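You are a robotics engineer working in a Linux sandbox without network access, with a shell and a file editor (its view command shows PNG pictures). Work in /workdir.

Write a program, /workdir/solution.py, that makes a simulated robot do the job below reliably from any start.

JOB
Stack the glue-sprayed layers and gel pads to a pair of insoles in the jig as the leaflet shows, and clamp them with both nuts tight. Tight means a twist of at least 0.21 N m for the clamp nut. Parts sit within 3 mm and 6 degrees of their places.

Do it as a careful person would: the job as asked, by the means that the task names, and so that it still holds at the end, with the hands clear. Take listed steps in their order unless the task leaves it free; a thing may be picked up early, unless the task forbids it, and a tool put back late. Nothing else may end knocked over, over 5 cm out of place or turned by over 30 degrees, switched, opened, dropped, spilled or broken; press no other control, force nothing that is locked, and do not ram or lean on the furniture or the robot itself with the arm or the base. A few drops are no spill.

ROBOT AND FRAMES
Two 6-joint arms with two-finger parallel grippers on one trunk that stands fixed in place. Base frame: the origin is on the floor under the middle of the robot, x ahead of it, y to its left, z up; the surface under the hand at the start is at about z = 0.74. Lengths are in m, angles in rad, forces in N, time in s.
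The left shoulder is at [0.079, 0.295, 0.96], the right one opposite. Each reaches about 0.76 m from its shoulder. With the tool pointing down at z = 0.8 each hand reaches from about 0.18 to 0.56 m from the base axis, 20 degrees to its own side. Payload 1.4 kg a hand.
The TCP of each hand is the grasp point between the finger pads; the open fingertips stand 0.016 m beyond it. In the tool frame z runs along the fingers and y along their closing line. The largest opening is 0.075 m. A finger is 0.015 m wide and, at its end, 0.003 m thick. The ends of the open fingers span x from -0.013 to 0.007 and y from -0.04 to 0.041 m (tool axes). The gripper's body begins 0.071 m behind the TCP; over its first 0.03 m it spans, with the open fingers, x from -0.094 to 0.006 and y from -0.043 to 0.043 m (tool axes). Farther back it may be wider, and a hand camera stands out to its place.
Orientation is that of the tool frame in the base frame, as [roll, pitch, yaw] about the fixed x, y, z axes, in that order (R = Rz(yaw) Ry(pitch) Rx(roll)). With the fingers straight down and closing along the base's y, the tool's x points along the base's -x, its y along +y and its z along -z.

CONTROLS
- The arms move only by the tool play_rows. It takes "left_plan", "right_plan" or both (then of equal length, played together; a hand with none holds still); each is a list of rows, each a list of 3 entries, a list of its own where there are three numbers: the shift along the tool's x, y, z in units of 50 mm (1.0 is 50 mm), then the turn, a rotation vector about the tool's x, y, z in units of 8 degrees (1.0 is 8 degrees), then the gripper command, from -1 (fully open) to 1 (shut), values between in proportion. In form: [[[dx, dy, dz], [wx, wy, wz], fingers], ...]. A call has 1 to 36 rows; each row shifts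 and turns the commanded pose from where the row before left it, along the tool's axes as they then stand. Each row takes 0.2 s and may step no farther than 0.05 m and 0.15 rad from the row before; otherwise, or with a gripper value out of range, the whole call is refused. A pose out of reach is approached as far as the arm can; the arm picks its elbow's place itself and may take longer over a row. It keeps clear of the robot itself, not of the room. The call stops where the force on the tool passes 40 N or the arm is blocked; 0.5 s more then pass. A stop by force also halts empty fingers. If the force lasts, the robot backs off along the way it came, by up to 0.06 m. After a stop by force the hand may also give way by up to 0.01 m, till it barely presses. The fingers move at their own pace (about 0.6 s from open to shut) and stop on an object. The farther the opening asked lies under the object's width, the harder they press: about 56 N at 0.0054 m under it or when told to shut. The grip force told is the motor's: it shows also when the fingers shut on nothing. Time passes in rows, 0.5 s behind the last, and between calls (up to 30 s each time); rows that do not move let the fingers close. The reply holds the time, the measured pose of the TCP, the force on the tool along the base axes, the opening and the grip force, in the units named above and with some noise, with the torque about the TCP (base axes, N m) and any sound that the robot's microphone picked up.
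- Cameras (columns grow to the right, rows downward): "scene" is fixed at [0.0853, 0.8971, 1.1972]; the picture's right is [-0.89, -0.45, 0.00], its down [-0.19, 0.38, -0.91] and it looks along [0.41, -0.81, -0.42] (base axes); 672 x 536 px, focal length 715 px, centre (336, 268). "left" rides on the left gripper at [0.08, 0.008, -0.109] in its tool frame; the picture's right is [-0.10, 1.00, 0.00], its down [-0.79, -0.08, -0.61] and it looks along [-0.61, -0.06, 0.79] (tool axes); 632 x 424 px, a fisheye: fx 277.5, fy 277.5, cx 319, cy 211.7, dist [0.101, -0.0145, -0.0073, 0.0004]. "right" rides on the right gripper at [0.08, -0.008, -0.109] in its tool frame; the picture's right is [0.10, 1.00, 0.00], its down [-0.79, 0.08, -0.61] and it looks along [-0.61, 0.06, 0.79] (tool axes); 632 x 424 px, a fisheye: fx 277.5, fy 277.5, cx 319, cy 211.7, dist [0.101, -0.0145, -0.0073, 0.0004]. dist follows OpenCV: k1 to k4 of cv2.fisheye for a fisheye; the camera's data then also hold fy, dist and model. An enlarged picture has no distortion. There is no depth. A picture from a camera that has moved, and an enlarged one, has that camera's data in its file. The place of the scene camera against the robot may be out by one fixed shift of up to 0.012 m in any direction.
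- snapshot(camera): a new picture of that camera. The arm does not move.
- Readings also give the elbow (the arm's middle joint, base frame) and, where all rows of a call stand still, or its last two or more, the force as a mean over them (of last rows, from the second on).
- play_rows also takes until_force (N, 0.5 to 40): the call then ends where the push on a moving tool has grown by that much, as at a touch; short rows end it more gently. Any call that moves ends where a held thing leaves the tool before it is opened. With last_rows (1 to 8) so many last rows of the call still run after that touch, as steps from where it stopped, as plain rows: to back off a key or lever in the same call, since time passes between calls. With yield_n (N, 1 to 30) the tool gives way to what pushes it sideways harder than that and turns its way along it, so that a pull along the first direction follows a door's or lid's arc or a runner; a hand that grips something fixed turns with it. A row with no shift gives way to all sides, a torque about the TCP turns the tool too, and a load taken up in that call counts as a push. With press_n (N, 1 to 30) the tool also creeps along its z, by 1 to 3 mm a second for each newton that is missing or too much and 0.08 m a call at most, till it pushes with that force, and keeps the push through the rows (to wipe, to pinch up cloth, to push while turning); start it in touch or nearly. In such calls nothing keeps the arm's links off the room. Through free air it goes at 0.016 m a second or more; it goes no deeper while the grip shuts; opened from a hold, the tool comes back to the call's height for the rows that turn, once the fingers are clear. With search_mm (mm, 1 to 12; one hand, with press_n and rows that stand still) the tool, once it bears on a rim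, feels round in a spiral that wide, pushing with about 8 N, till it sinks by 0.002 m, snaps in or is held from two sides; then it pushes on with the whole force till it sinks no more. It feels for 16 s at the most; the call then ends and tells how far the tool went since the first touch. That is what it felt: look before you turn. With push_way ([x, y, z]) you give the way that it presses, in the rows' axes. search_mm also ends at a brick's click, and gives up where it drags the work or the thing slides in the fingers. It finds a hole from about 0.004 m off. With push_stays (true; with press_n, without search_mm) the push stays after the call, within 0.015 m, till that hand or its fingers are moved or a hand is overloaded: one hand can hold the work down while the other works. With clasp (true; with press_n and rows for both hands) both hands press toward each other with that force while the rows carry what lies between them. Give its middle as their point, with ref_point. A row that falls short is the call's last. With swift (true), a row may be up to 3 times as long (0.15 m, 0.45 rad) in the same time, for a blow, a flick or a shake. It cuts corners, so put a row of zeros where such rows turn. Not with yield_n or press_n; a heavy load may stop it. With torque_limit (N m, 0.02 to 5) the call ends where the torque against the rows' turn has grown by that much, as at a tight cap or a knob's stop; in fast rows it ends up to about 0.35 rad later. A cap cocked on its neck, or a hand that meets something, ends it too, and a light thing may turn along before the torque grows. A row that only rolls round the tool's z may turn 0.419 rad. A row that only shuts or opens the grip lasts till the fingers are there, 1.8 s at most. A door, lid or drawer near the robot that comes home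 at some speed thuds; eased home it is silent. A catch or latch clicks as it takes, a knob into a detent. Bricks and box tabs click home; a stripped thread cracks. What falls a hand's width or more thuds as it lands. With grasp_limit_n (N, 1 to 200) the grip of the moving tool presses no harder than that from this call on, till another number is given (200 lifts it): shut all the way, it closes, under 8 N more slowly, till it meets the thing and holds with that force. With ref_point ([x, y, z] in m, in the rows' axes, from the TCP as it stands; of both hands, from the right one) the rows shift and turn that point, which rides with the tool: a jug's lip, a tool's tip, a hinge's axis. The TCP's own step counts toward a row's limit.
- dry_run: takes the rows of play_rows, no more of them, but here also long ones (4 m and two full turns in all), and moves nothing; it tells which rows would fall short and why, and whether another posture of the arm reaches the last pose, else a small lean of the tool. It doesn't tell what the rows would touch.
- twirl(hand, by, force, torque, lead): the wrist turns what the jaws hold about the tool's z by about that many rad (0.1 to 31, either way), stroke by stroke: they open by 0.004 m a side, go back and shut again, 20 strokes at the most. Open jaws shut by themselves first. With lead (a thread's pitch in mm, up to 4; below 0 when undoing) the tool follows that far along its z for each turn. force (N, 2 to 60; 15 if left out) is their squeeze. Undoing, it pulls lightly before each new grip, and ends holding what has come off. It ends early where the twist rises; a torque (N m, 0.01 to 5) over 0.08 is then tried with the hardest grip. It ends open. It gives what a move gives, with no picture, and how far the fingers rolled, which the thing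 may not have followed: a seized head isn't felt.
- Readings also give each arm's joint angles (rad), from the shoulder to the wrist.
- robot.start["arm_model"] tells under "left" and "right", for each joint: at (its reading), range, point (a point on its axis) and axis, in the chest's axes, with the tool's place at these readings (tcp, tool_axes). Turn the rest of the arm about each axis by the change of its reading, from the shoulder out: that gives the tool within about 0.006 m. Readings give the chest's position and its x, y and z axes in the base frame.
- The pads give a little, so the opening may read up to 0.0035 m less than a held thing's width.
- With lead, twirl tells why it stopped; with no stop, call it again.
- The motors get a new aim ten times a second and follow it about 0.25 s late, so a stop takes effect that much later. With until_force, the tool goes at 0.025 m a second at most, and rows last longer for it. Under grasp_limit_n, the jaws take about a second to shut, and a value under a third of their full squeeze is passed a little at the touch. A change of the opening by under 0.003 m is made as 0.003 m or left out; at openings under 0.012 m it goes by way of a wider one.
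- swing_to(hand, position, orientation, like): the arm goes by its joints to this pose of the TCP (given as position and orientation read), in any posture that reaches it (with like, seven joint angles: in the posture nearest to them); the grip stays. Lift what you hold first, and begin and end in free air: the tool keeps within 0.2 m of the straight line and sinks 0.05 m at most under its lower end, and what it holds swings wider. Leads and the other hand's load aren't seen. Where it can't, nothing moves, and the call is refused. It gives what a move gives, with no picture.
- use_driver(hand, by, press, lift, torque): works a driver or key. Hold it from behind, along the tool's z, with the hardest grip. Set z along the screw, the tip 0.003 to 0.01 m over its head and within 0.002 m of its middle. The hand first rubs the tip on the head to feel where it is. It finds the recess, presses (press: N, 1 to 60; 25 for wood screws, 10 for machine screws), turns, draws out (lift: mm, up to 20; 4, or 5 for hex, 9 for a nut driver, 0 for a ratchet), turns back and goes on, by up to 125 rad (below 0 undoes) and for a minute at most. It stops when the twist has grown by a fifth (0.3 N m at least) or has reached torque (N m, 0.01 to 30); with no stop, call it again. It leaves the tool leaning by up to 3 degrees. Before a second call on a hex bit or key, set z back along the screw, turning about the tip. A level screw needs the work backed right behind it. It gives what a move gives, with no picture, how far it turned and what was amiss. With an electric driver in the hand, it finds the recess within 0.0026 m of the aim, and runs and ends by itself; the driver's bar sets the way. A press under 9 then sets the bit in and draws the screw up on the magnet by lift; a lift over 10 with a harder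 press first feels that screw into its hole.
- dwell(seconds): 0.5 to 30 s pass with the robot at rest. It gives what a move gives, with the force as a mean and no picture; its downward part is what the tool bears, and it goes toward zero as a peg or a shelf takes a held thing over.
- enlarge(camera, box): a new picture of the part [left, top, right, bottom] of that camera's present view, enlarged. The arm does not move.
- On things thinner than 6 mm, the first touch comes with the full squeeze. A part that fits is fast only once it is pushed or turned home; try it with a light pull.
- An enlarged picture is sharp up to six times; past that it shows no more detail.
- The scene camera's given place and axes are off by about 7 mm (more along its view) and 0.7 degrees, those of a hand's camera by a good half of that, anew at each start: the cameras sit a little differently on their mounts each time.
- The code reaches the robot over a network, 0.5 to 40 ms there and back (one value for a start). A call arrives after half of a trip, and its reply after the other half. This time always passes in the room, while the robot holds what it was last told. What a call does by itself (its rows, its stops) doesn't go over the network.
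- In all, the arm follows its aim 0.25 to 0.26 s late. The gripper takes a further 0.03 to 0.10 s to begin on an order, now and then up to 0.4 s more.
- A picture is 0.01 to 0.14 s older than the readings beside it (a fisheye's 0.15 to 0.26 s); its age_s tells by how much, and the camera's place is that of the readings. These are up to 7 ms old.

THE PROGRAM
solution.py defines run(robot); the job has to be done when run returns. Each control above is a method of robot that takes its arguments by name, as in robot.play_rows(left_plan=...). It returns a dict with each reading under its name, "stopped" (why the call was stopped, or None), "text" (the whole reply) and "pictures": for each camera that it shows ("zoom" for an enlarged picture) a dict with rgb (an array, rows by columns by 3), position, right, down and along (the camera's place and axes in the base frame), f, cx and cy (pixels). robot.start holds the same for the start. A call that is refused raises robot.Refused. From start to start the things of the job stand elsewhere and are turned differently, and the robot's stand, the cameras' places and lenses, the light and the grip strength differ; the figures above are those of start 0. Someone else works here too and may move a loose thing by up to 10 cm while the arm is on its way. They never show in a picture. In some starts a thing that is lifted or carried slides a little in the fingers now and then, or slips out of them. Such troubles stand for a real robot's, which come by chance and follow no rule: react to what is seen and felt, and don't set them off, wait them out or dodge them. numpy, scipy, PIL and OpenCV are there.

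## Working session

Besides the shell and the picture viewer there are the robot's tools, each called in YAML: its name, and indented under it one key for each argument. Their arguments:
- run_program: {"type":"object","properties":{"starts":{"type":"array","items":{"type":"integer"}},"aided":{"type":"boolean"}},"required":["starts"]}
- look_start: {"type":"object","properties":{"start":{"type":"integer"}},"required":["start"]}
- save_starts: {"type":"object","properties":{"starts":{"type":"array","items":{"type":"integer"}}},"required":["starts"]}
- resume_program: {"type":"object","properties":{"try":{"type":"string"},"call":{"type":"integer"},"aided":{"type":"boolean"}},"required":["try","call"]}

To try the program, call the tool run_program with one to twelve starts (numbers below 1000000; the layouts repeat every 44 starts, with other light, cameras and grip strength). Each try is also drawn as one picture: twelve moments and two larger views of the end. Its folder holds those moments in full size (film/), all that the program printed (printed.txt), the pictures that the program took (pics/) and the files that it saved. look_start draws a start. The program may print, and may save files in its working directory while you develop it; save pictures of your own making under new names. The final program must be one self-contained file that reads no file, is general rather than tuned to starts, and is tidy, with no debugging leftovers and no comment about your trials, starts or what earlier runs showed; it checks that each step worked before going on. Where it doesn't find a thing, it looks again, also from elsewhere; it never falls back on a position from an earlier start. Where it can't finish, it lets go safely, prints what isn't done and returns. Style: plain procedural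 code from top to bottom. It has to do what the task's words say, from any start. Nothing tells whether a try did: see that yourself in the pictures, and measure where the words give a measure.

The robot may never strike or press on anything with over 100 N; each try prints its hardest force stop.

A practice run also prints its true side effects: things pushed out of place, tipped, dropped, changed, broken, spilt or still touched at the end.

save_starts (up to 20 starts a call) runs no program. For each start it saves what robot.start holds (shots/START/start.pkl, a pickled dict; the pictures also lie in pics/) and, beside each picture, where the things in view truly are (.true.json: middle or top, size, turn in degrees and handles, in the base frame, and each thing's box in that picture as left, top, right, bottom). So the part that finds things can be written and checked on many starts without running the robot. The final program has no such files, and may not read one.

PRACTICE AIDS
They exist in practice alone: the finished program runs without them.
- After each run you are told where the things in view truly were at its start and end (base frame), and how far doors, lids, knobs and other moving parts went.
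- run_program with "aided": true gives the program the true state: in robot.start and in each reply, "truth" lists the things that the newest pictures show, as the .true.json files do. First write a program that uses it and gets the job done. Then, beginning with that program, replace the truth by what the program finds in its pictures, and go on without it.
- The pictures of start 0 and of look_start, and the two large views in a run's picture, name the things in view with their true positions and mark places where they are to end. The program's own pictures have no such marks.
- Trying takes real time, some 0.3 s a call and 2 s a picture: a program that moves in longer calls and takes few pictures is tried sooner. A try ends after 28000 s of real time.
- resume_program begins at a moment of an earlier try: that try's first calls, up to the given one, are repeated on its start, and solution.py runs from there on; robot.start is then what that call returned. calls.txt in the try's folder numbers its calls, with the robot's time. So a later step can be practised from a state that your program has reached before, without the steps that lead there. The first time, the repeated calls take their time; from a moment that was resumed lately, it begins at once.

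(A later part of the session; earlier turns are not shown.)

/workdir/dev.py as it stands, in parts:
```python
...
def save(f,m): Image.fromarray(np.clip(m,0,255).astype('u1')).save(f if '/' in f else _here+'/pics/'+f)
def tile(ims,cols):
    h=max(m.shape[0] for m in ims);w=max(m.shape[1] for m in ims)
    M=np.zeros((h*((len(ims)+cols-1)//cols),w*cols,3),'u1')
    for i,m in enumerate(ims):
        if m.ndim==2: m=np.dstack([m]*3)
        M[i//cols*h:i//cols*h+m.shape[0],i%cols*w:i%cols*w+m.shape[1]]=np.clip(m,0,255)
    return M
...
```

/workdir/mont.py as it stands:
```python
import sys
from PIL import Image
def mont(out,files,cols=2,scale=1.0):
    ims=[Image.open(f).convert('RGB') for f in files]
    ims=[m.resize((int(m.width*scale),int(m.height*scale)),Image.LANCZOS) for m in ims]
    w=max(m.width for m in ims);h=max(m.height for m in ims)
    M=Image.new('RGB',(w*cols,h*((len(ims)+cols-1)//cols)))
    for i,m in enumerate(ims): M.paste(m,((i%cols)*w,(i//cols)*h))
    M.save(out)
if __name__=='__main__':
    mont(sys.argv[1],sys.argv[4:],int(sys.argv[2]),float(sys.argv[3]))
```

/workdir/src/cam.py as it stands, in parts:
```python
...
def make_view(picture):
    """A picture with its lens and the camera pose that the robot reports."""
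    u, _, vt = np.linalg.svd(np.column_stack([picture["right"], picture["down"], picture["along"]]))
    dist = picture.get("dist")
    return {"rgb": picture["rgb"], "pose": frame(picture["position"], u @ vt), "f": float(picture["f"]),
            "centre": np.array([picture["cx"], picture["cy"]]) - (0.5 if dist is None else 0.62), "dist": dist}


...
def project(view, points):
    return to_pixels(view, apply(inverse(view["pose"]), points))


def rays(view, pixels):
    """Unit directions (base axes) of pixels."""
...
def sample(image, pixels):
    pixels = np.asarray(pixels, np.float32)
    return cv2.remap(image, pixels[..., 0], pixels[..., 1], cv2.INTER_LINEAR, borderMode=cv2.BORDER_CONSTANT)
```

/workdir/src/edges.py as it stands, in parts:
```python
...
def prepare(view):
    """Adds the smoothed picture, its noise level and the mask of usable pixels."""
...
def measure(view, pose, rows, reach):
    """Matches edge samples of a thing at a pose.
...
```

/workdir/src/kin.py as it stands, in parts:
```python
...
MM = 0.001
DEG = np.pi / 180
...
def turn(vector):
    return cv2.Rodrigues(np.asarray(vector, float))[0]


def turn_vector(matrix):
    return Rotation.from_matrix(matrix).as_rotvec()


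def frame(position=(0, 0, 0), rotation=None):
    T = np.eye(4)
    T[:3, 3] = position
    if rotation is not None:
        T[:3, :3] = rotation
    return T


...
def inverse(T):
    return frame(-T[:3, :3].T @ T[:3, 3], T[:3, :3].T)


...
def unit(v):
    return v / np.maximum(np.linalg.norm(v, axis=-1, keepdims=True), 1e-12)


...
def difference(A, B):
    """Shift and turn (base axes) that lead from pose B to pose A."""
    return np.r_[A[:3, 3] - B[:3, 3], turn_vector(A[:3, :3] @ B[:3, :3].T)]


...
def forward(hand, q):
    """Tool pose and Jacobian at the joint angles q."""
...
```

```bash
cd /workdir; cat > /tmp/show.py <<'E'
import sys;sys.path.insert(0,'/workdir')
from dev import *
np.set_printoptions(precision=1,suppress=True,linewidth=200,formatter={'float':lambda x:'%5.1f'%x})
log=pickle.load(open(sys.argv[1]+'/log.pkl','rb'));g0=None
for tag,goal,qs,q,t,s in log:
    if g0 is not None and (g0!=goal).any(): print(tag)
    g0=goal
    print((q-goal)*1000,(qs[-1]-q)*1000,difference(forward('left',q)[0],forward('left',goal)[0])[:3]*1000,s or '')
E
python /tmp/show.py runs/008_start4
```

```text
[ -2.8 -20.9  25.1  13.3 -16.5 -20.3] [  2.8  20.9 -25.1 -13.3  16.5  20.3] [ -9.7   0.7   1.8] 
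('rep', 1)
[  2.4  -4.5  11.0  -8.4   0.3  -1.3] [  4.6  26.5   2.0  17.4  12.7  12.3] [ -0.3   1.4  -0.8] 
[  0.5  -2.7   3.8  -6.4  -2.5  -2.4] [  4.6  28.3   0.4  22.1  15.3  14.4] [  0.5  -0.3   0.3] 
[  1.2   0.2  -2.4  -1.5  -1.0  -1.2] [  3.5  27.5   3.6  22.3  15.8  15.2] [  1.1  -0.0   0.6] 
[  1.2   5.2  -4.1   4.1  -1.7   1.3] [  2.5  22.4   7.2  17.9  17.3  13.6] [ -0.1   0.3  -1.2] 
[ -1.9   5.1  -3.0   1.7   2.7   2.7] [  5.6  22.4   6.1  20.3  12.9  12.2] [ -0.1  -0.5  -1.5] 
[ -1.9   8.1  -9.4   6.0   0.6   0.7] [  5.6  19.5  12.5  16.0  15.0  14.2] [  0.2  -1.0  -1.1] 
('rep', 1)
[  3.1  -0.1  -4.9   0.3  -2.3  -1.5] [  3.9  22.1 -16.1 -15.3  15.3  12.5] [  1.6   0.5   1.4] 
[  1.0  -2.6   4.7  -4.1  -5.5  -6.1] [  3.5  24.7 -21.8 -11.2  20.3  18.3] [ -0.3  -0.1  -0.1] 
[ -3.2  -3.7  -3.3  -0.5   1.2   0.4] [  6.9  27.8 -17.6 -11.5  18.0  16.7] [  0.7  -1.8   2.6] 
[  1.6   4.5 -12.0   7.4  -2.3  -1.4] [  4.7  22.6  -6.2 -19.0  20.6  18.2] [  1.3  -0.2   1.1] 
[  0.2   1.5  -1.4   7.4   0.7  -1.7] [  6.1  25.6 -16.8 -19.0  17.5  18.5] [ -1.3   0.9  -0.5] 
[  4.4   5.1  -1.4  -0.3   4.7   1.7] [  1.8  22.0 -16.8 -11.3  13.6  15.1] [  1.3   2.5  -1.8] 
('rep', 3)
[ -1.0  -5.9   1.1  -7.6  -2.6  -4.4] [ -6.0 -22.1 -22.1  16.6  15.6  15.4] [  1.4  -1.4   2.5] 
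[ -2.0   4.8 -10.1   2.6   0.7  -3.2] [ -4.2 -28.1 -11.8  12.4  14.4  17.8] [  1.4  -1.4   0.6] 
[ -1.4  -1.0   5.8  -4.2   3.8   5.9] [ -3.2 -26.2 -19.6  17.2  10.8  11.3] [ -0.5  -0.1  -1.0] 
[  2.4   2.6  -5.3   3.0  -0.7  -3.2] [ -5.9 -29.0 -13.2  13.4  12.2  15.7] [  0.9   0.8   0.2] 
[ -0.5   0.2  -5.2   1.6   0.0  -1.2] [ -3.0 -26.5 -13.2  14.8  11.5  13.6] [  0.9  -0.6   1.3] 
[  1.8   3.8 -15.4  11.6  -1.4   2.3] [ -5.3 -30.1  -3.1   4.8  12.9  10.1] [  1.4  -0.1   2.3] 
('rep', 3)
[  4.4  -0.3  -2.8  -6.8  -0.9  -5.9] [  2.6  22.3 -18.2  -8.2  13.9  16.9] [  3.0   1.1   1.2] 
[ -0.1   2.5  -6.6   3.2  -1.1  -0.6] [  3.7  19.7 -12.2 -12.7  14.8  16.3] [  0.8  -0.6   0.6] 
[ -0.1  -5.3   7.8  -1.9   0.6  -0.5] [  3.7  25.5 -21.3 -10.1  13.9  16.7] [ -1.2   0.6   0.2] 
[ -1.2   0.3   0.7  -0.4  -0.6   3.9] [  4.9  24.2 -20.5 -10.1  14.7  12.6] [ -0.4  -0.7  -0.3] 
[  0.0  -0.3   2.4  -2.2  -1.0   0.9] [  3.7  24.7 -22.1  -8.3  15.1  15.7] [ -0.2  -0.1  -0.5] 
[ -0.4  -0.4   0.3  -0.2   1.0   0.5] [  4.1  24.8 -20.0 -10.3  13.1  16.0] [ -0.0  -0.0   0.1] 
('rep', 8)
[ -1.7  -2.5   4.8  -8.5   2.7  -0.6] [ -5.3 -25.5   8.2  17.5 -15.7  11.6] [  0.7  -0.6  -0.0] 
[  0.5   4.4  -1.2   0.4  -0.5   1.9] [ -6.1 -30.4  10.3  15.4 -14.6   9.6] [ -0.0   0.1  -1.6] 
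[  0.1  -6.0   6.3  -5.9   1.3   1.5] [ -6.1 -23.5   3.8  21.4 -16.1   8.5] [  0.2   0.1   1.0] 
[ -3.0   8.0  -8.7   7.0   1.1   2.3] [ -3.1 -32.8  13.7  13.2 -16.9   6.5] [ -0.4  -1.2  -1.3] 
[ -0.9   1.5  -4.4   2.2  -0.1  -1.6] [ -5.1 -26.2   9.5  18.0 -15.7  10.4] [  0.4  -0.6   0.5] 
[ -1.4   2.6  -0.7  -2.9  -2.1  -2.4] [ -4.6 -27.3   5.8  23.1 -13.7  11.2] [  0.2  -1.1  -0.9] 
('rep', 8)
[  0.9  -1.9   2.0  -3.9  -2.3  -1.5] [  6.1  23.9 -23.0 -11.1  15.3  12.5] [  0.5  -0.1   0.3] 
[ -2.2   6.5  -6.7   1.2   5.4   0.2] [  8.4  17.0 -15.8 -13.1   9.5  12.0] [  1.1  -0.5  -0.9] 
[  1.9  -7.1  10.0  -5.5  -1.3   0.0] [  6.1  25.4 -27.2  -7.4  11.8  12.0] [ -0.7   0.9   0.4] 
[  1.0   1.6  -5.6   2.1  -1.7  -1.5] [  5.5  22.3 -19.6 -10.6  13.3  13.5] [  1.0  -0.2   0.8] 
[  1.8   0.5   3.7  -4.0  -2.6  -1.8] [  4.7  23.5 -28.9  -4.4  14.2  13.8] [  0.0   0.5  -1.1] 
[ -0.5   1.0  -2.4   1.7  -0.5  -1.6] [  7.1  23.0 -22.8 -10.2  12.1  13.7] [  0.1  -0.3   0.2] 
('dither', 1, 10)
[ -0.1  -2.1  -1.3  -5.5   0.2   1.1] [  0.1  -0.9  -2.7   2.5  -0.2  -1.1] [  1.8  -0.9   1.2] 
[  0.6  -2.0  -1.2  -5.1   2.2   0.7] [ -0.5   0.7  -1.7   6.5  -2.4  -1.6] [  1.9  -0.2   1.2] 
[ -1.0  -1.5   7.5  -3.5   1.7   1.0] [  0.6   1.8  -9.5   9.0  -3.6  -2.4] [ -1.2   0.3  -1.2] 
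[ -0.7   0.8   4.6  -0.4   2.2   2.0] [  0.3  -0.4  -6.5   5.9  -4.1  -3.4] [ -1.3   0.5  -1.4] 
[ -2.0   1.2   6.1  -0.3   1.6   0.7] [  1.6  -0.8  -8.1   5.8  -3.5  -2.1] [ -2.0   0.2  -2.0] 
('dither', 1, 10)
[  0.0  11.1   7.4  -2.2  10.1  -0.1] [ -0.0 -14.1 -11.4  -0.8 -10.1   0.1] [ -1.7   2.6  -6.8] 
[ -0.6   6.7  -8.3   0.6   4.4   2.0] [  0.6 -18.6  -1.6  -1.9 -12.4  -2.0] [  1.8  -0.4  -0.6] 
[  0.5  -0.9   2.0  -3.3  -1.2   1.9] [ -0.1 -16.4  -5.3   1.6 -10.4  -3.5] [  0.3  -0.2  -0.1] 
[ -0.6  -2.0  -1.9  -1.7  -1.9   2.2] [  1.0 -15.3  -1.4  -0.1  -9.6  -3.8] [  0.8  -1.1   1.4] 
[ -0.7  -5.7   3.6  -3.6  -3.5   1.3] [  1.1 -11.6  -6.9   1.9  -8.0  -2.8] [ -0.1  -1.0   1.6] 
('dither', 2, 8)
[ -1.5  -0.2  -5.0  -1.2   6.1   0.5] [  1.5  -2.8   1.0  -1.8  -6.1  -0.5] [  1.7  -0.4   1.6] 
[ -0.1   3.3   0.2   0.1   1.2  -0.4] [  1.3  -6.2  -0.2  -2.2  -6.1  -0.1] [ -0.2   0.3  -1.5] 
[ -1.6  -2.0   6.1  -3.0  -0.9   1.2] [  2.9  -3.5  -6.3   0.8  -4.9  -1.4] [ -1.1  -0.6  -0.7] 
[ -1.4  -0.3   5.8  -3.4   1.0   4.1] [  2.7  -5.2  -6.0   1.2  -6.9  -4.2] [ -0.9  -0.3  -1.4] 
[ -1.2  -4.0   5.4  -3.0  -1.2   1.8] [  2.5  -1.5  -5.6   0.9  -4.7  -1.9] [ -0.8  -0.6   0.4] 
('dither', 2, 8)
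[ -2.1  -0.3   2.6  -6.3   1.6   2.2] [  2.1  -2.7  -6.6   3.3  -1.6  -2.2] [  0.5  -1.1  -0.4] 
[ -1.9  -0.8  -0.3  -1.4   3.4   0.8] [  3.6  -2.0  -5.8   3.5  -4.6  -2.6] [  0.3  -0.5   0.5] 
[  0.5   0.8  -0.7   0.4   0.1   0.4] [  2.7  -2.9  -5.2   2.8  -4.0  -2.8] [  0.1   0.2  -0.1] 
[  1.2   3.1  -0.1   2.1  -1.0  -0.7] [  2.0  -5.2  -5.7   1.1  -2.9  -1.7] [ -0.5   0.7  -1.3] 
[  0.1   3.0   0.6   2.5  -0.0   1.4] [  3.1  -5.2  -6.5   0.7  -3.9  -3.8] [ -0.9   0.4  -1.5] 
('dither', 1, 20)
[ -2.6   9.1  -0.4   0.6   9.7  -1.8] [  2.6 -12.1  -3.6  -3.6  -9.7   1.8] [ -0.5   0.9  -3.8] 
[ -0.4   7.0  -3.0  -0.3   0.2   1.2] [  2.5 -17.3  -0.7  -3.2  -8.0   0.2] [  0.2  -0.3  -2.2] 
[ -1.1   0.6   3.4  -3.4  -0.1   2.4] [  3.5 -16.5  -4.7   0.1  -7.9  -1.9] [ -0.4  -0.5  -1.1] 
[ -1.9  -1.7   2.5  -1.9  -0.8   3.7] [  4.2 -14.2  -3.8  -1.4  -7.1  -3.2] [ -0.5  -1.0   0.1] 
[ -1.1  -2.8  -0.7  -2.3  -0.4   4.0] [  3.5 -13.2  -0.6  -0.9  -7.5  -3.5] [  0.6  -1.1   1.4] 
('dither', 1, 20)
[ -5.6  11.6  -7.2   6.7   0.8   8.1] [  5.6 -14.6   3.2  -9.7  -0.8  -8.1] [ -1.4  -2.4  -3.2] 
[ -2.5   4.2   2.7  -6.5   3.7   0.6] [  7.0 -16.5  -1.0  -1.8  -4.4  -7.1] [  0.2  -0.7  -2.4] 
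[  1.6   3.0  -3.7  -1.5   2.4   0.9] [  5.0 -18.6   3.3  -1.6  -6.1  -7.8] [  1.5   0.5  -0.2] 
[  1.1   1.7  -2.7  -0.1   3.4  -0.3] [  5.4 -17.4   2.3  -3.1  -7.1  -6.7] [  1.1   0.7   0.0] 
[  1.7   1.3  -2.9  -0.3   2.2  -0.7] [  4.8 -16.9   2.5  -2.8  -5.9  -6.3] [  1.2   0.7   0.2] 
('pulse', 1)
[-11.2  -4.2  -8.7  22.5  19.4  -6.5] [ 11.2   1.2   4.7 -25.5 -19.4   6.5] [ -3.3  -0.4   3.6] 
[ -9.0  -4.1  -9.8  13.5  12.1  -4.5] [  9.0   1.1   5.8 -16.5 -12.1   4.5] [ -1.1  -1.7   4.2] 
[ -5.8  -0.7 -10.2  13.6   8.8  -0.8] [  5.8  -2.3   6.2 -16.6  -8.8   0.8] [ -0.9  -1.0   2.8] 
[ -6.3  -1.5 -10.2  10.5   8.2  -0.9] [  6.3  -1.5   6.2 -13.5  -8.2   0.9] [ -0.3  -1.6   3.3] 
[ -5.7  -0.3 -10.2  10.3   7.3  -1.6] [  5.7  -2.7   6.2 -13.3  -7.3   1.6] [ -0.3  -1.4   2.7] 
[ -6.6  -0.6 -10.0  10.4   7.2   2.2] [  6.6  -2.4   6.0 -13.4  -7.2  -2.2] [ -0.5  -2.0   2.8] 
[ -4.8  -0.6 -10.1  10.6   3.4   2.3] [  4.8  -2.4   6.1 -13.6  -3.4  -2.3] [ -0.4  -1.7   2.8] 
[ -4.6  -0.6 -10.1  10.6   3.3   2.3] [  4.6  -2.4   6.1 -13.6  -3.3  -2.3] [ -0.4  -1.7   2.8] 
[ -4.7  -0.0  -7.9   8.9   3.2   2.3] [  4.7  -3.0   3.9 -11.9  -3.2  -2.3] [ -0.6  -1.6   2.0] 
('pulse', 1)
[ -9.2   6.9 -20.6  -7.8  -5.4  17.1] [  9.2  -9.9  16.6   4.8   5.4 -17.1] [  4.9  -8.2   2.8] 
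[ -8.4   6.8 -11.1  -2.3  -2.2  12.3] [  8.4  -9.8   7.1  -0.7   2.2 -12.3] [  1.5  -5.7   0.1] 
[ -6.2   6.9 -11.2  -2.2  -1.8   9.8] [  6.2  -9.9   7.2  -0.8   1.8  -9.8] [  1.9  -4.5   0.1] 
[ -5.3   6.9 -11.3   1.2  -1.7   8.5] [  5.3  -9.9   7.3  -4.2   1.7  -8.5] [  1.3  -3.8   0.0] 
[ -6.1   7.1 -10.1   1.4   2.2   6.6] [  6.1 -10.1   6.1  -4.4  -2.2  -6.6] [  1.0  -3.3  -0.4] 
[ -4.4   6.6  -9.6   1.7   1.6   2.9] [  4.4  -9.6   5.6  -4.7  -1.6  -2.9] [  1.1  -2.4  -0.3] 
[ -4.3   6.0  -8.2   1.2   1.6   2.8] [  4.3  -9.0   4.2  -4.2  -1.6  -2.8] [  0.9  -2.3  -0.4] 
[ -4.7   3.7  -2.2   0.2   2.0   3.1] [  4.7  -6.7  -1.8  -3.2  -2.0  -3.1] [ -0.4  -1.9  -1.0] 
[ -3.5   3.7  -2.2   0.2   0.8   2.6] [  3.5  -6.7  -1.8  -3.2  -0.8  -2.6] [ -0.2  -1.6  -1.0] 
('pulse', 1)
[ -3.0 -15.2   5.0  -8.0  20.6  16.4] [  3.0  12.2  -9.0   5.0 -20.6 -16.4] [  2.5   0.5   5.5] 
[ -3.3  -4.1  -5.2  -3.0  11.9  11.1] [  3.3   1.1   1.2  -0.0 -11.9 -11.1] [  2.6  -1.1   3.3] 
[ -3.3  -4.0  -5.2  -3.1  11.9  11.1] [  3.3   1.0   1.2   0.1 -11.9 -11.1] [  2.6  -1.1   3.2] 
[ -3.4   0.1  -6.0   0.8  10.3   9.1] [  3.4  -3.1   2.0  -3.8 -10.3  -9.1] [  1.5  -0.9   1.6] 
[ -2.4   0.3  -7.0   0.9   6.8   7.0] [  2.4  -3.3   3.0  -3.9  -6.8  -7.0] [  1.7  -1.0   1.8] 
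[ -2.8   0.4  -7.1   1.2   4.6   7.2] [  2.8  -3.4   3.1  -4.2  -4.6  -7.2] [  1.4  -1.5   1.7] 
[ -2.1  -0.2  -6.0   0.6   4.6   6.9] [  2.1  -2.8   2.0  -3.6  -4.6  -6.9] [  1.4  -1.1   1.7] 
[ -2.1  -0.0  -6.0   0.5   4.6   6.9] [  2.1  -3.0   2.0  -3.5  -4.6  -6.9] [  1.4  -1.1   1.6] 
[ -2.0   0.3  -7.1   1.0   3.5   1.9] [  2.0  -3.3   3.1  -4.0  -3.5  -1.9] [  1.5  -1.1   1.7] 
('pulse', 2)
[  2.6  -4.0  -6.4   7.1  12.2 -12.1] [ -2.6   1.0   2.4 -10.1 -12.2  12.1] [  1.8   3.2   3.3] 
[ -2.5   4.0  -6.7   7.6   8.0   5.1] [  2.5  -7.0   2.7 -10.6  -8.0  -5.1] [ -0.1   0.1  -0.1] 
[ -2.5   3.5  -6.1   4.0   8.4   4.9] [  2.5  -6.5   2.1  -7.0  -8.4  -4.9] [  0.6  -0.2   0.0] 
[ -2.5   3.3  -6.2   3.8   6.5   4.9] [  2.5  -6.3   2.2  -6.8  -6.5  -4.9] [  0.5  -0.5   0.1] 
[ -2.7   3.8  -6.1   2.9   6.5   4.9] [  2.7  -6.8   2.1  -5.9  -6.5  -4.9] [  0.6  -0.7  -0.1] 
[ -2.5   2.9  -4.8   2.0   5.6   4.8] [  2.5  -5.9   0.8  -5.0  -5.6  -4.8] [  0.5  -0.7  -0.0] 
[ -2.5   3.1  -4.9   1.8   4.6   4.8] [  2.5  -6.1   0.9  -4.8  -4.6  -4.8] [  0.5  -0.8  -0.1] 
[ -2.7   3.1  -4.8   1.8   4.6   4.9] [  2.7  -6.1   0.8  -4.8  -4.6  -4.9] [  0.4  -0.9  -0.1] 
[ -2.3  -3.1   6.1  -4.5  -0.3   3.7] [  2.3   0.1 -10.1   1.5   0.3  -3.7] [ -0.9  -1.0  -0.2] 
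('pulse', 2)
[ -3.8  20.3  -5.5  24.6  -7.6  15.2] [  3.8 -23.3   1.5 -27.6   7.6 -15.2] [ -6.7  -0.9  -8.3] 
[ -3.2  20.0  -6.0  13.9   0.9   5.4] [  3.2 -23.0   2.0 -16.9  -0.9  -5.4] [ -3.5  -0.1  -7.7] 
[ -1.8  18.6  -5.6  11.6   0.5   4.5] [  1.8 -21.6   1.6 -14.6  -0.5  -4.5] [ -2.7   0.3  -7.1] 
[ -4.1  12.8  -6.1  10.7   2.0   6.0] [  4.1 -15.8   2.1 -13.7  -2.0  -6.0] [ -2.3  -0.9  -4.3] 
[ -2.7   4.0  -3.9   4.5   1.2   3.1] [  2.7  -7.0  -0.1  -7.5  -1.2  -3.1] [ -0.7  -1.0  -0.8] 
[ -2.8   3.9  -4.1   4.4   1.1   2.1] [  2.8  -6.9   0.1  -7.4  -1.1  -2.1] [ -0.6  -1.0  -0.7] 
[ -2.4   4.0  -4.2   4.4   1.2  -0.5] [  2.4  -7.0   0.2  -7.4  -1.2   0.5] [ -0.5  -0.7  -0.7] 
[ -2.4   3.8  -4.2   4.5   1.2  -0.5] [  2.4  -6.8   0.2  -7.5  -1.2   0.5] [ -0.5  -0.7  -0.7] 
[ -2.6  -3.2   1.2   0.4   1.0  -0.3] [  2.6   0.2  -5.2  -3.4  -1.0   0.3] [ -0.6  -0.8   1.1] 
('pulse', 2)
[-10.2 -14.8  -3.8 -11.2  20.6 -11.2] [ 10.2  11.8  -0.2   8.2 -20.6  11.2] [  4.1  -2.6   7.8] 
[ -7.6   4.8  -4.2   9.4  12.3   1.3] [  7.6  -7.8   0.2 -12.4 -12.3  -1.3] [ -1.9  -0.7  -1.1] 
[ -6.2   4.0  -4.9   8.5   9.8   1.0] [  6.2  -7.0   0.9 -11.5  -9.8  -1.0] [ -1.4  -0.7  -0.6] 
[ -6.5   4.8  -6.0   8.9   9.7   1.1] [  6.5  -7.8   2.0 -11.9  -9.7  -1.1] [ -1.3  -0.9  -0.6] 
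[ -6.3   4.6  -6.2   8.7   7.8   1.0] [  6.3  -7.6   2.2 -11.7  -7.8  -1.0] [ -1.3  -1.2  -0.5] 
[ -5.3   4.1  -2.2   4.0   5.2   2.3] [  5.3  -7.1  -1.8  -7.0  -5.2  -2.3] [ -1.2  -1.2  -1.3] 
[ -5.2   4.1  -2.3   4.1   5.2   2.3] [  5.2  -7.1  -1.7  -7.1  -5.2  -2.3] [ -1.2  -1.2  -1.2] 
[ -5.4   3.9  -2.4   4.1   5.2   2.4] [  5.4  -6.9  -1.6  -7.1  -5.2  -2.4] [ -1.2  -1.3  -1.1] 
[ -3.1   2.6  -2.2   3.7   0.5   3.1] [  3.1  -5.6  -1.8  -6.7  -0.5  -3.1] [ -1.0  -1.2  -0.6] 
```

```bash
cd /workdir && ls -la --time-style=full-iso runs/008_start4 | head; cat > /tmp/a.py <<'E'
import sys;sys.path.insert(0,'/workdir')
from dev import *
out=[]
for st in (4,10):
    for e in pickle.load(open(f'runs/007_start{st}/log.pkl','rb')):
        if e[5][0]=='finger': out.append((st,)+e)
pickle.dump(out,open('/tmp/fingers.pkl','wb'))
print([(o[0],o[1],o[-1]) for o in out])
save('a.png',tile([255*(out[i][4]['rgb']/255)**0.55 for i in (0,2,4,15,17,19)],3))
E
python /tmp/a.py
```

```text
total 1296
drwxr-xr-x 4 agent agent    4096 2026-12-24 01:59:24.046093097 +0000 .
drwxr-xr-x 9 agent agent    4096 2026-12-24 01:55:50.142102703 +0000 ..
-rw-r--r-- 1 agent agent    2541 1970-01-01 00:00:00.000000000 +0000 calls.txt
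drwxr-xr-x 2 agent agent    4096 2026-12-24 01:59:24.030093098 +0000 film
-rw-r--r-- 1 agent agent 1213022 1970-01-01 00:00:00.000000000 +0000 film.png
-rw-r--r-- 1 agent agent   74241 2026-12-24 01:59:11.150389250 +0000 log.pkl
drwxr-xr-x 2 agent agent    4096 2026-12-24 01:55:50.480033140 +0000 pics
-rw-r--r-- 1 agent agent      37 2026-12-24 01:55:51.050102662 +0000 printed.txt
-rw-r--r-- 1 agent agent    6670 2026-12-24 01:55:50.145539959 +0000 solution.py
[(4, 'left', 0.075), (4, 'left', 0.0561), (4, 'left', 0.0381), (4, 'left', 0.0189), (4, 'left', 0.0), (4, 'right', 0.075), (4, 'right', 0.0561), (4, 'right', 0.0381), (4, 'right', 0.0189), (4, 'right', 0.0), (10, 'left', 0.075), (10, 'left', 0.0561), (10, 'left', 0.0381), (10, 'left', 0.0189), (10, 'left', 0.0), (10, 'right', 0.075), (10, 'right', 0.0561), (10, 'right', 0.0381), (10, 'right', 0.0189), (10, 'right', 0.0)]
```

View /workdir/pics/a.png

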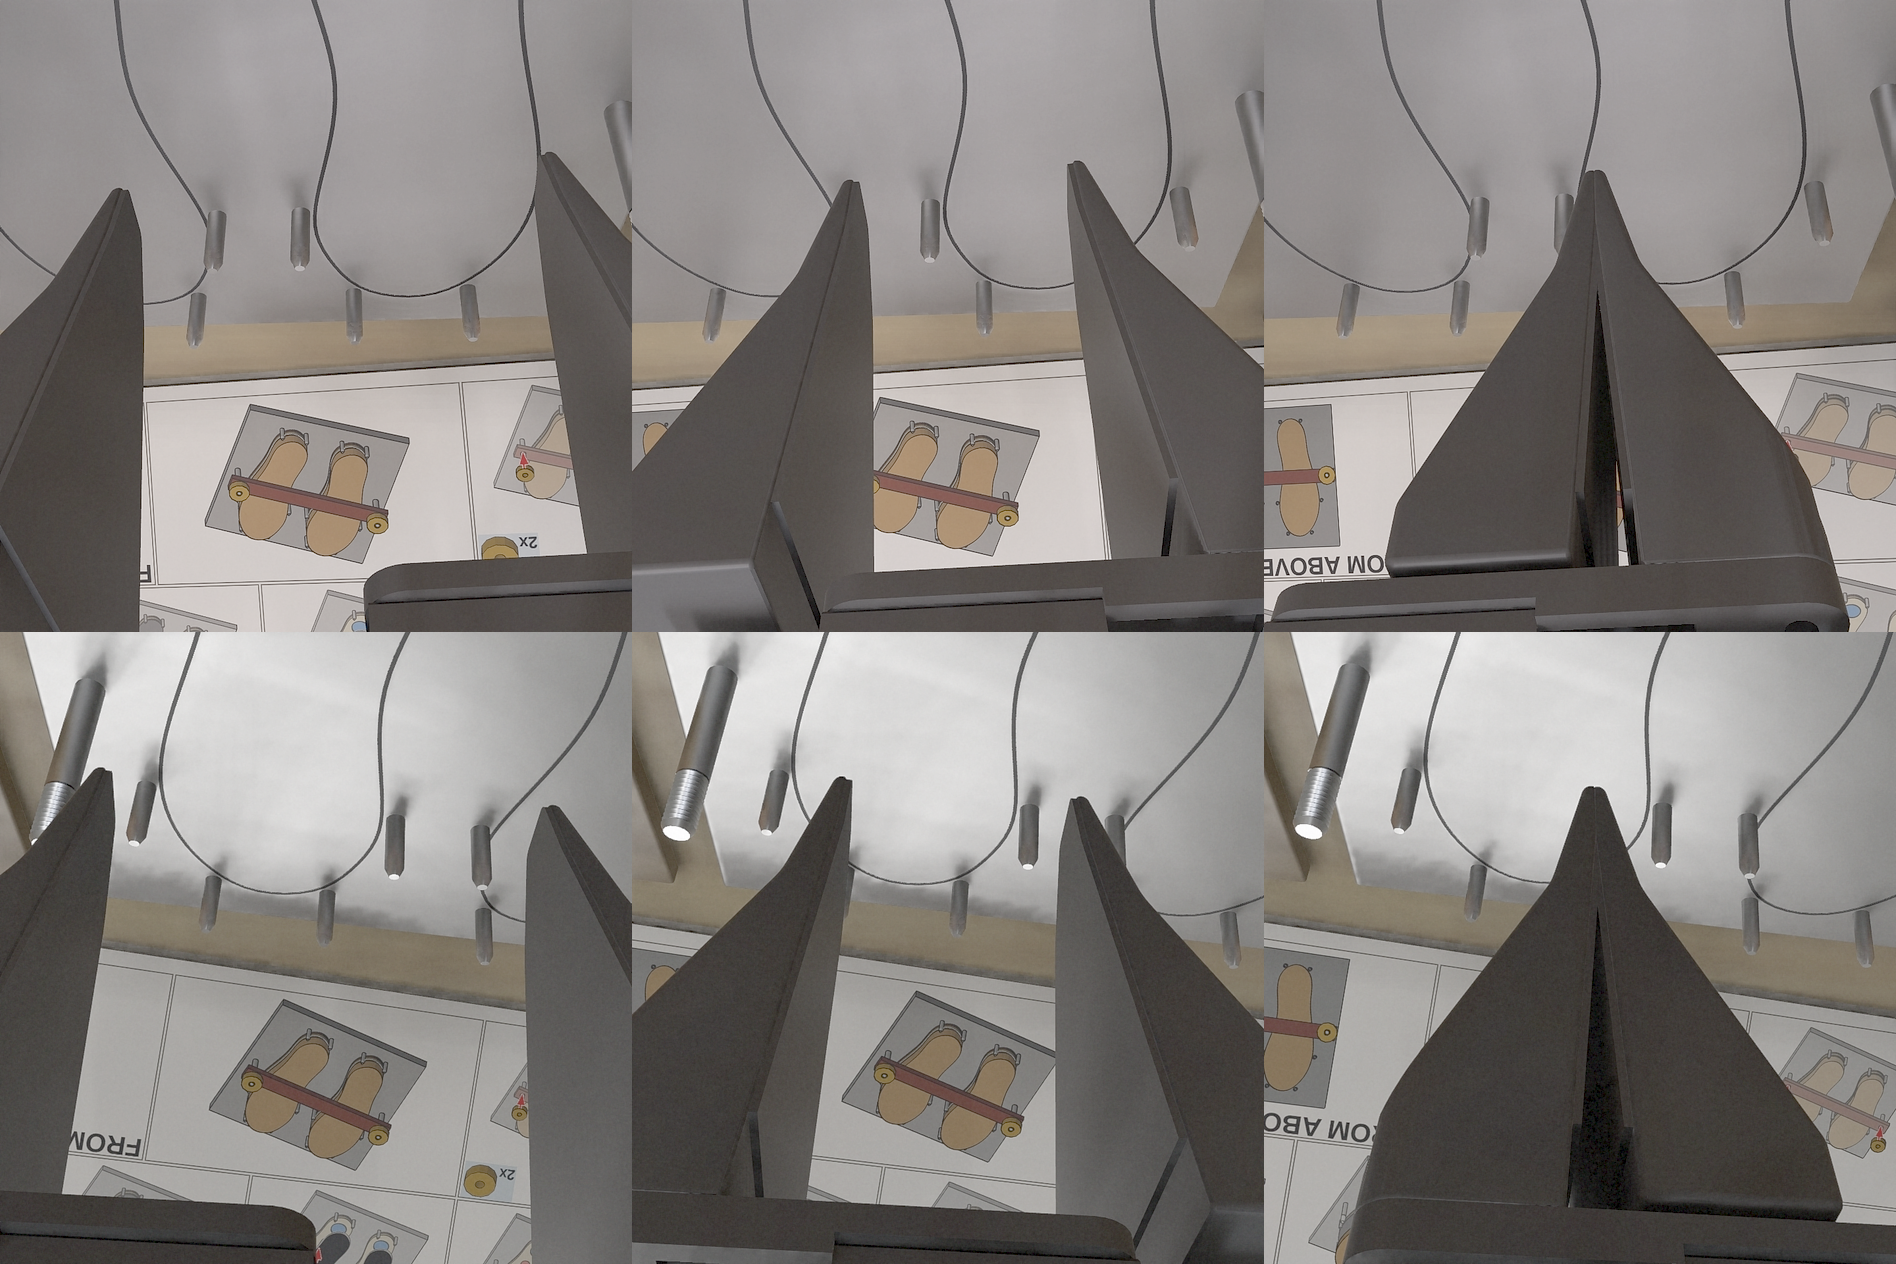

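```bash
cd /workdir && export OMP_NUM_THREADS=1 OPENBLAS_NUM_THREADS=1 && cat > /tmp/f.py <<'E'
import sys;sys.path.insert(0,'/workdir')
from dev import *
F=pickle.load(open('/tmp/fingers.pkl','rb'))
cam={(4,'left'):[-3.489,-0.558,-4.238,-0.259,-3.797,-0.89],(4,'right'):[6.028,-1.077,-0.427,1.031,3.343,-3.387],(10,'left'):[1.403,2.54,-7.117,0.978,-1.114,-3.363],(10,'right'):[-1.89,0.173,3.581,-5.712,-5.82,-3.142]}
V=[]
for st,h,q,a,b,qc,tag,w in F:
    x=np.array(cam[st,h])*1e-3
    vs=[]
    for p in (a,b):
        v=prepare(make_view(p));v['M0']=inverse(forward(h,q)[0])@v['pose'];v['pose']=v['M0']@frame(x[:3],turn(x[3:]));v['w']=w;v['key']=(st,h);vs.append(v)
    V.append(vs)
if __name__=='__main__':
  for i in (0,4,5,10,15):print(V[i][0]['M0'][:3,3]*1000,turn_vector(V[i][0]['M0'][:3,:3]),V[i][0]['f'],V[i][0]['centre'])
  # silhouettes in epipolar coordinates
  ims=[]
  for base in (0,5,10,15):
    c=V[base][1]['pose'][:3,3]
    th=np.arange(28,75,0.05)*DEG;s=np.arange(-0.5,0.5,0.001)
    S,TH=np.meshgrid(s,th)
    P=c+0.1*np.stack([-np.sin(TH),S,np.cos(TH)],-1)
    R=[]
    for a,v in V[base:base+5]:
        m=sample(v['smooth'],project(v,P)).mean(2);R.append(m)
    ims.append(np.hstack(R)[::3,::3]*1.5)
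    print(V[base][1]['key'],c)
    for row in range(0,len(th),12):
        obs=[]
        for (a,v),m in zip(V[base:base+5],R):
            l=m[row];dark=(l<42)&(l>0);e=np.flatnonzero(np.diff(dark.astype(int)))
            obs.append(np.round(s[e],3).tolist())
  save('a.png',np.vstack(ims))
  def tri(obs,s):
    A=np.zeros((3,3));b=np.zeros(3)
    for i,px in obs:
        v=V[i][1];d=rays(v,px);o=v['pose'][:3,3]-[0,s*v['w']/2,0];Pm=np.eye(3)-np.outer(d,d);A+=Pm;b+=Pm@o
    return np.linalg.solve(A,b)*1000*[1,s,1]
  print('tip',tri([(0,(120,188)),(2,(218,180)),(4,(325,171))],-1),tri([(0,(549,152)),(2,(447,161)),(4,(336,171))],1))
  print('knee',tri([(2,(156,292)),(4,(287,277))],-1),tri([(2,(511,255)),(4,(380,268))],1))
  for a,b in (((128,190),(227,182)),((141,240),(235,231)),((144,360),(241,350)),((141,580),(241,570))):print('far',tri([(0,a),(2,b)],-1))
  print('near',tri([(0,(0,474)),(2,(152,458))],-1),tri([(0,(75,315)),(2,(196,303))],-1))
E
python /tmp/f.py
```

```text
[  80.546    8.049 -109.405] [-0.497 -0.544  1.602] 277.5 [318.38 211.08]
[  80.658    8.165 -109.467] [-0.496 -0.545  1.603] 277.5 [318.38 211.08]
[  80.379   -8.215 -109.561] [-0.533 -0.481  1.417] 277.5 [318.38 211.08]
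[  80.108    8.452 -109.327] [-0.496 -0.547  1.601] 277.5 [318.38 211.08]
[  80.336   -7.725 -109.488] [-0.533 -0.483  1.415] 277.5 [318.38 211.08]
(4, 'left') [ 0.084  0.005 -0.112]
(4, 'right') [ 0.082 -0.002 -0.109]
(10, 'left') [ 0.082  0.01  -0.117]
(10, 'right') [ 0.078 -0.009 -0.107]
tip [ 6.668  0.709 12.547] [ 7.78   1.623 10.636]
knee [  9.602   6.312 -21.091] [ 10.551   7.234 -20.917]
far [ 6.887 -1.077 11.268]
far [-4.769 -0.65  12.013]
far [-19.457  -0.786  -5.284]
far [-47.641   1.622 -32.305]
near [  9.671   1.8   -52.562] [  7.604   0.469 -22.836]
```

```bash
cd /workdir && export OMP_NUM_THREADS=1 OPENBLAS_NUM_THREADS=1 && cat > /tmp/f2.py <<'E'
import sys;sys.path.insert(0,'/tmp')
from f import *
L=[np.array([(7.5,1.7,11),(8,3.6,-3),(9,5.6,-16),(10,7,-21),(10,10,-28),(10,15,-41),(10,20.5,-55)]),np.array([(7,-.5,11.8),(1,-.5,12),(-4.7,-.6,12),(-9,-.6,7),(-19.5,-.6,-5.3),(-33,.5,-18.5),(-46,1.6,-31)]),np.array([(7.2,-.5,11.7),(7.2,1.5,11.7)])]
cnt=[6,6,4]
def pts(p):
    P=[];A=[];i=0
    for l,c in zip(L,cnt):
        n=p[i:i+l.size].reshape(-1,3);i+=l.size
        for a,b in zip(n,n[1:]):
            for t in (np.arange(c)+.5)/c: P.append(a+(b-a)*t);A.append(unit(b-a))
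    return np.array(P)*MM,np.array(A)
p0=np.concatenate([l.ravel() for l in L]);p=p0.copy();NP=len(p)
keys=list(cam);m=np.zeros((4,6));base={k:[v for a,v in V if v['key']==k][0]['pose'] for k in keys}
dP=np.array([(pts(p+np.eye(NP)[j])[0]-pts(p)[0]) for j in range(NP)])
sig=np.array([.0004,.0004,.0015,.002,.002,.01])
for reach in (25,18,12,8,5,3,3,3):
    A=[];b=[];P,Al=pts(p)
    for a,v in V:
        k=keys.index(v['key']);v['pose']=a['pose']=frame(m[k,:3],turn(m[k,3:]))@base[v['key']]
        for s in (1,-1):
            rows=np.column_stack([(P+[0,v['w']/2,0])*[1,s,1],Al*[1,s,1],np.zeros((len(P),3))])
            Q,g,o,sp=measure(v,np.eye(4),rows,reach);ok=~np.isnan(o)&(sample(v['free'],project(v,Q)[None])[0]>250)
            if v['w']<0.03: ok[36:72]=False
            a_=np.zeros((len(P),NP+24));a_[:,:NP]=np.einsum('jnk,nk->nj',dP*[1,s,1],g);a_[:,NP+6*k:NP+6*k+6]=-np.hstack([g,np.cross(Q,g)])
            A.append(a_[ok]);b.append(o[ok])
    A=np.vstack(A);b=np.concatenate(b);x=np.zeros(NP+24);H=np.r_[np.ones(NP)/1.5**2,np.tile(1/sig**2,4)]*4;x0=np.r_[p-p0,m.ravel()]
    for it in range(10):
        w=1/(1+((b-A@x)/max(1,reach*0.7**it))**2)**2
        x=np.linalg.solve(A.T@(A*w[:,None])+np.diag(H),A.T@(w*b)-H*np.r_[0*p,m.ravel()])
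    p+=x[:NP];m+=x[NP:].reshape(4,6);r=b-A@x;print(reach,len(b),np.mean(abs(r)<1),np.median(abs(r)))
print(p.reshape(-1,3).round(2).tolist());print(m*1000)
for a,v in V[::5]: print(v['key'],difference(v['pose'],v['M0'])*1000)
ims=[];P,Al=pts(p)
for i in (0,2,9,10,17,19):
    v=V[i][1];im=(255*(v['rgb']/255)**0.55).astype('u1')
    for s in (1,-1):
        for q in project(v,(P+[0,v['w']/2,0])*[1,s,1]): cv2.circle(im,tuple(np.round(q).astype(int)),1,(0,255,0),-1)
    ims.append(im)
save('a.png',tile(ims,3))
pickle.dump([(a['rgb'],a['pose'],a['w'],a['dist'],a['centre'],a['f']) for a,v in V],open('/tmp/fv.pkl','wb'))
E
python /tmp/f2.py
```

```text
25 2209 0.6908103214124038 0.31568026464081367
18 2208 0.7182971014492754 0.255625989859691
12 2207 0.7385591300407793 0.24558919300560855
8 2205 0.7619047619047619 0.23333845902112435
5 2105 0.7957244655581948 0.21526414467652125
3 1984 0.8578629032258065 0.1907954186220631
3 1979 0.8807478524507327 0.18570195585569363
3 1960 0.8923469387755102 0.18119570385861727
[[5.54, 3.39, 11.23], [5.48, 5.85, -2.41], [5.64, 7.67, -13.03], [5.8, 11.13, -21.77], [6.69, 13.14, -28.58], [8.85, 16.25, -40.52], [9.02, 21.96, -54.52], [7.1, 0.05, 13.79], [1.91, -0.07, 13.97], [-5.22, -0.05, 13.85], [-10.78, -0.05, 7.89], [-18.35, -0.04, -0.67], [-33.7, 1.0, -17.77], [-45.89, 1.83, -31.18], [5.32, -0.59, 13.04], [6.24, 1.31, 13.22]]
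[[-0.06  -0.227 -0.05   0.261 -0.755  0.443]
 [ 0.197 -0.19  -0.376 -1.319  0.052 -2.742]
 [-0.335 -0.097  0.484  0.117  0.221  1.177]
 [ 0.304 -0.043 -0.667 -1.551  0.379  4.465]]
(4, 'left') [ 3.311 -3.291 -3.041  4.036 -0.202  2.388]
(4, 'right') [ 1.914  5.354 -0.031 -1.61   0.74  -7.48 ]
(10, 'left') [ 1.832  1.609 -6.694  2.741  1.351 -0.814]
(10, 'right') [-2.205 -1.488  2.042  4.632 -5.886  5.505]
```

View /workdir/pics/a.png

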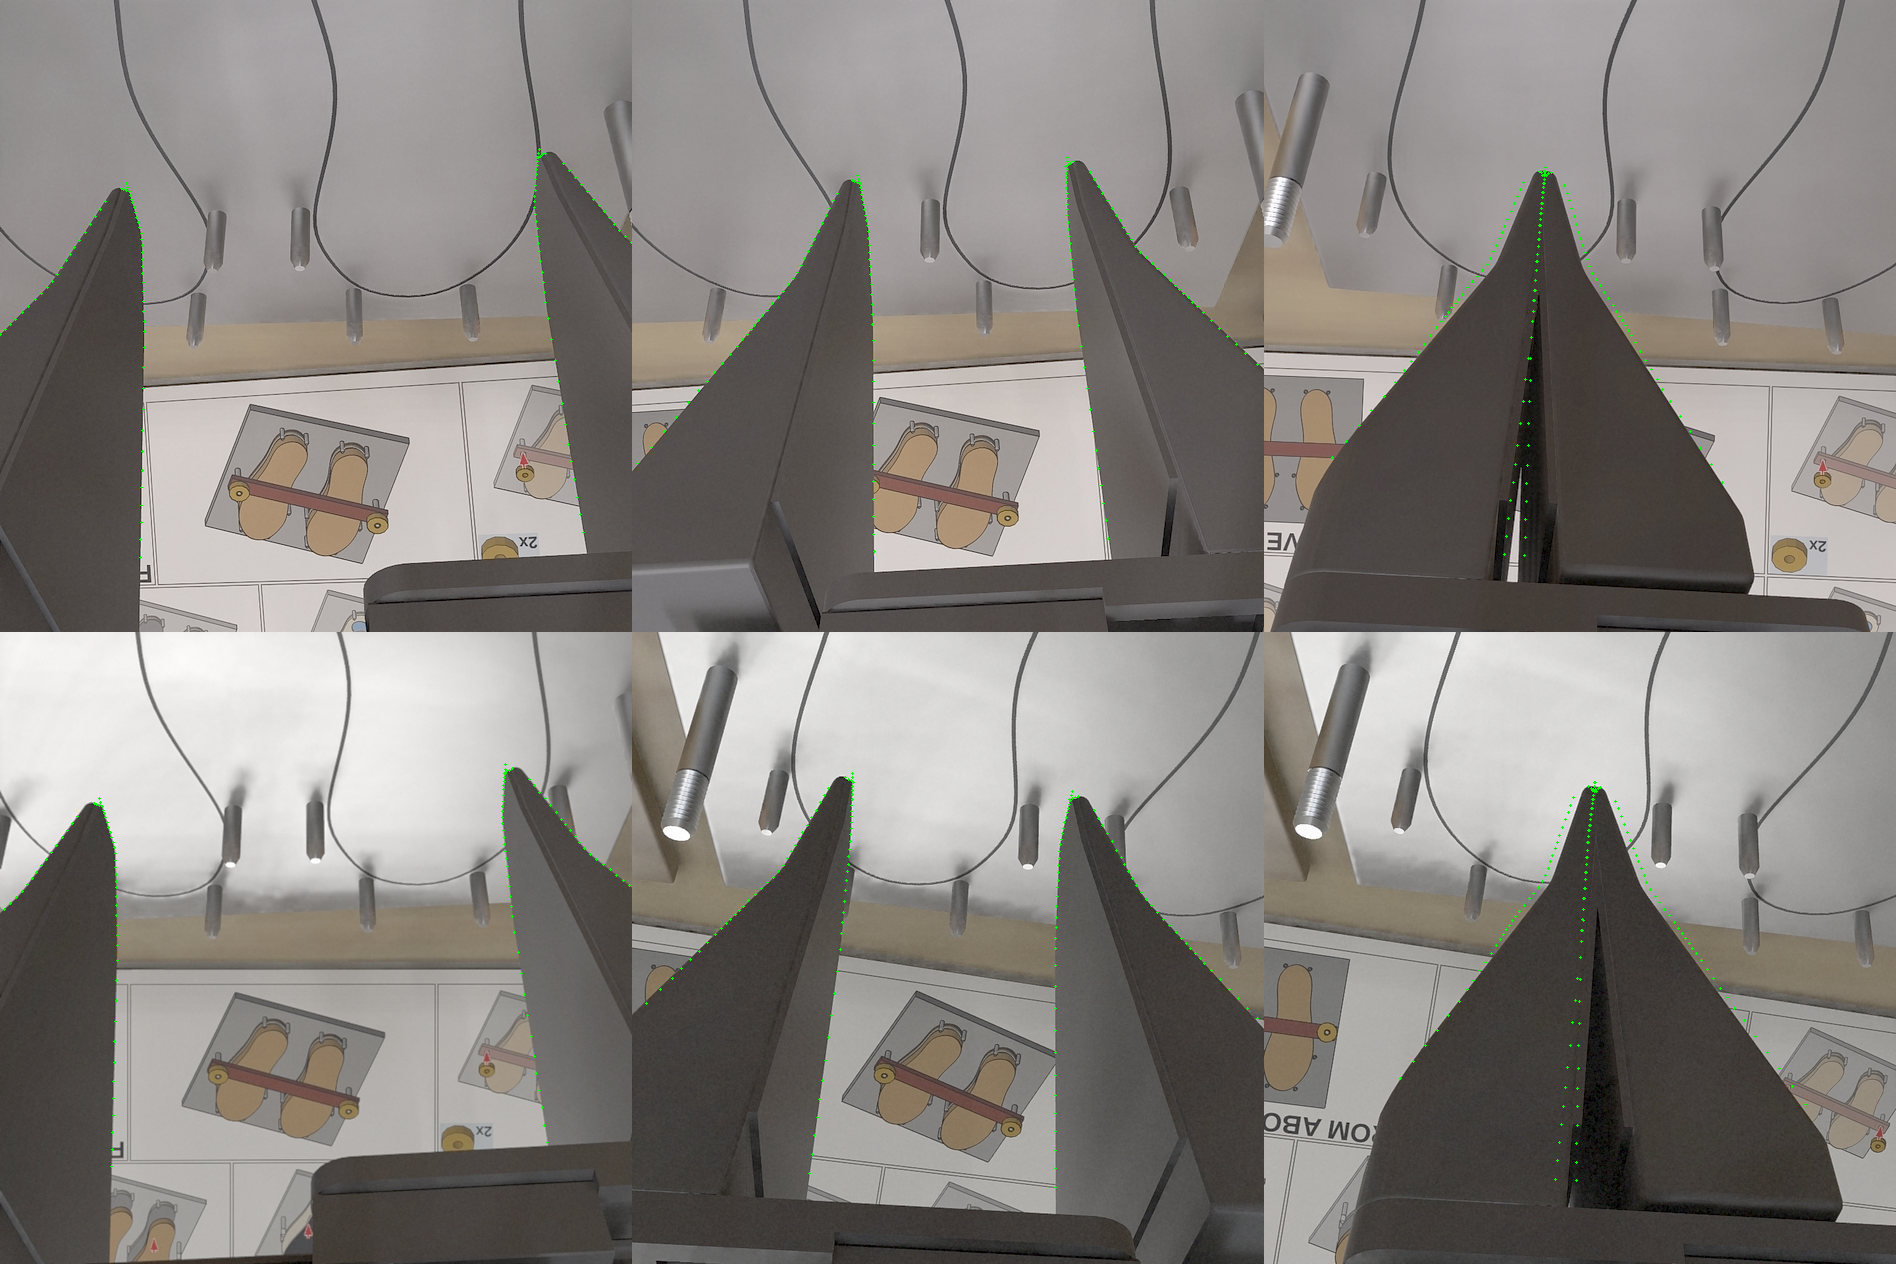

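```bash
cd /workdir && export OMP_NUM_THREADS=1 OPENBLAS_NUM_THREADS=1 && python - <<'E'
import re
s=open('/tmp/f2.py').read()
s=re.sub(r'L=\[np.array.*\n','L=[np.array([(5.3,3.2,11.6),(5.4,5.4,-2),(5.6,7.6,-14),(5.8,9.2,-19.5),(6.7,12.7,-28),(8.8,16.2,-40.5),(9,22,-54.5)]),np.array([(4,0,13.9),(0,0,13.9),(-5.2,0,13.9),(-10.8,0,7.9),(-18.4,0,-.7),(-33.7,1,-17.8),(-45.9,1.8,-31.2)]),np.array([(4.6,0.2,13.8),(4.8,2.6,13.8)])]\n',s)
s=s.replace("        for s in (1,-1):\n            rows","        for s in (1,-1) if v['w']>0.01 else ():\n            rows").replace('(25,18,12,8,5,3,3,3)','(12,8,6,5,3,3,3)').replace('1.5**2','0.5**2')
s=s.replace("for i in (0,2,9,10,17,19):","for i in (0,2,8,10,17,18):").replace("    ims.append(im)","    ims.append(im[100:330])")
s+='''
ims=[]
for i in (0,2,18,5):
    v=V[i][0];im=(255*(v['rgb']/255)**0.55).astype('u1')
    for s in (1,-1):
        for q in project(v,(P+[0,v['w']/2,0])*[1,s,1]): im[int(round(q[1])),int(round(q[0]))]=(0,255,0)
    ims.append(im)
save('b.png',tile(ims,2))
'''
open('/tmp/f2.py','w').write(s)
E
python /tmp/f2.py; python mont.py pics/c.png 1 1 pics/a.png pics/b.png
```

```text
12 1866 0.9255091103965702 0.190257536776807
8 1864 0.9361587982832618 0.1716385272888089
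6 1859 0.9419042495965573 0.16355361500433296
5 1855 0.9487870619946092 0.15721008740954134
3 1848 0.9615800865800865 0.15581791390210448
3 1848 0.9642857142857143 0.15487904164506955
3 1847 0.969139144558744 0.1549756492257587
[[5.57, 3.3, 11.62], [5.51, 5.74, -1.99], [5.68, 7.66, -13.19], [5.86, 10.0, -19.28], [5.49, 13.97, -27.95], [6.57, 18.17, -40.19], [8.74, 22.59, -54.3], [4.0, -0.05, 13.74], [-0.0, -0.06, 13.73], [-5.18, -0.05, 13.67], [-10.68, -0.05, 7.78], [-18.2, -0.04, -0.7], [-33.61, 1.0, -17.88], [-45.81, 1.84, -31.28], [5.14, 0.12, 13.89], [5.69, 2.47, 14.28]]
[[-0.02  -0.229 -0.24   0.208 -0.614  0.258]
 [ 0.24  -0.184 -0.589 -1.023  0.475 -2.44 ]
 [-0.311 -0.089  0.304  0.496 -0.285  1.489]
 [ 0.34  -0.045 -0.831 -1.662  0.105  4.386]]
(4, 'left') [ 3.391 -3.363 -3.221  3.813 -0.47   1.894]
(4, 'right') [ 1.878  5.382 -0.328 -1.562  1.49  -7.231]
(10, 'left') [ 1.899  1.705 -6.871  3.257  0.989 -0.514]
(10, 'right') [-2.133 -1.522  1.885  4.356 -6.211  5.507]
```

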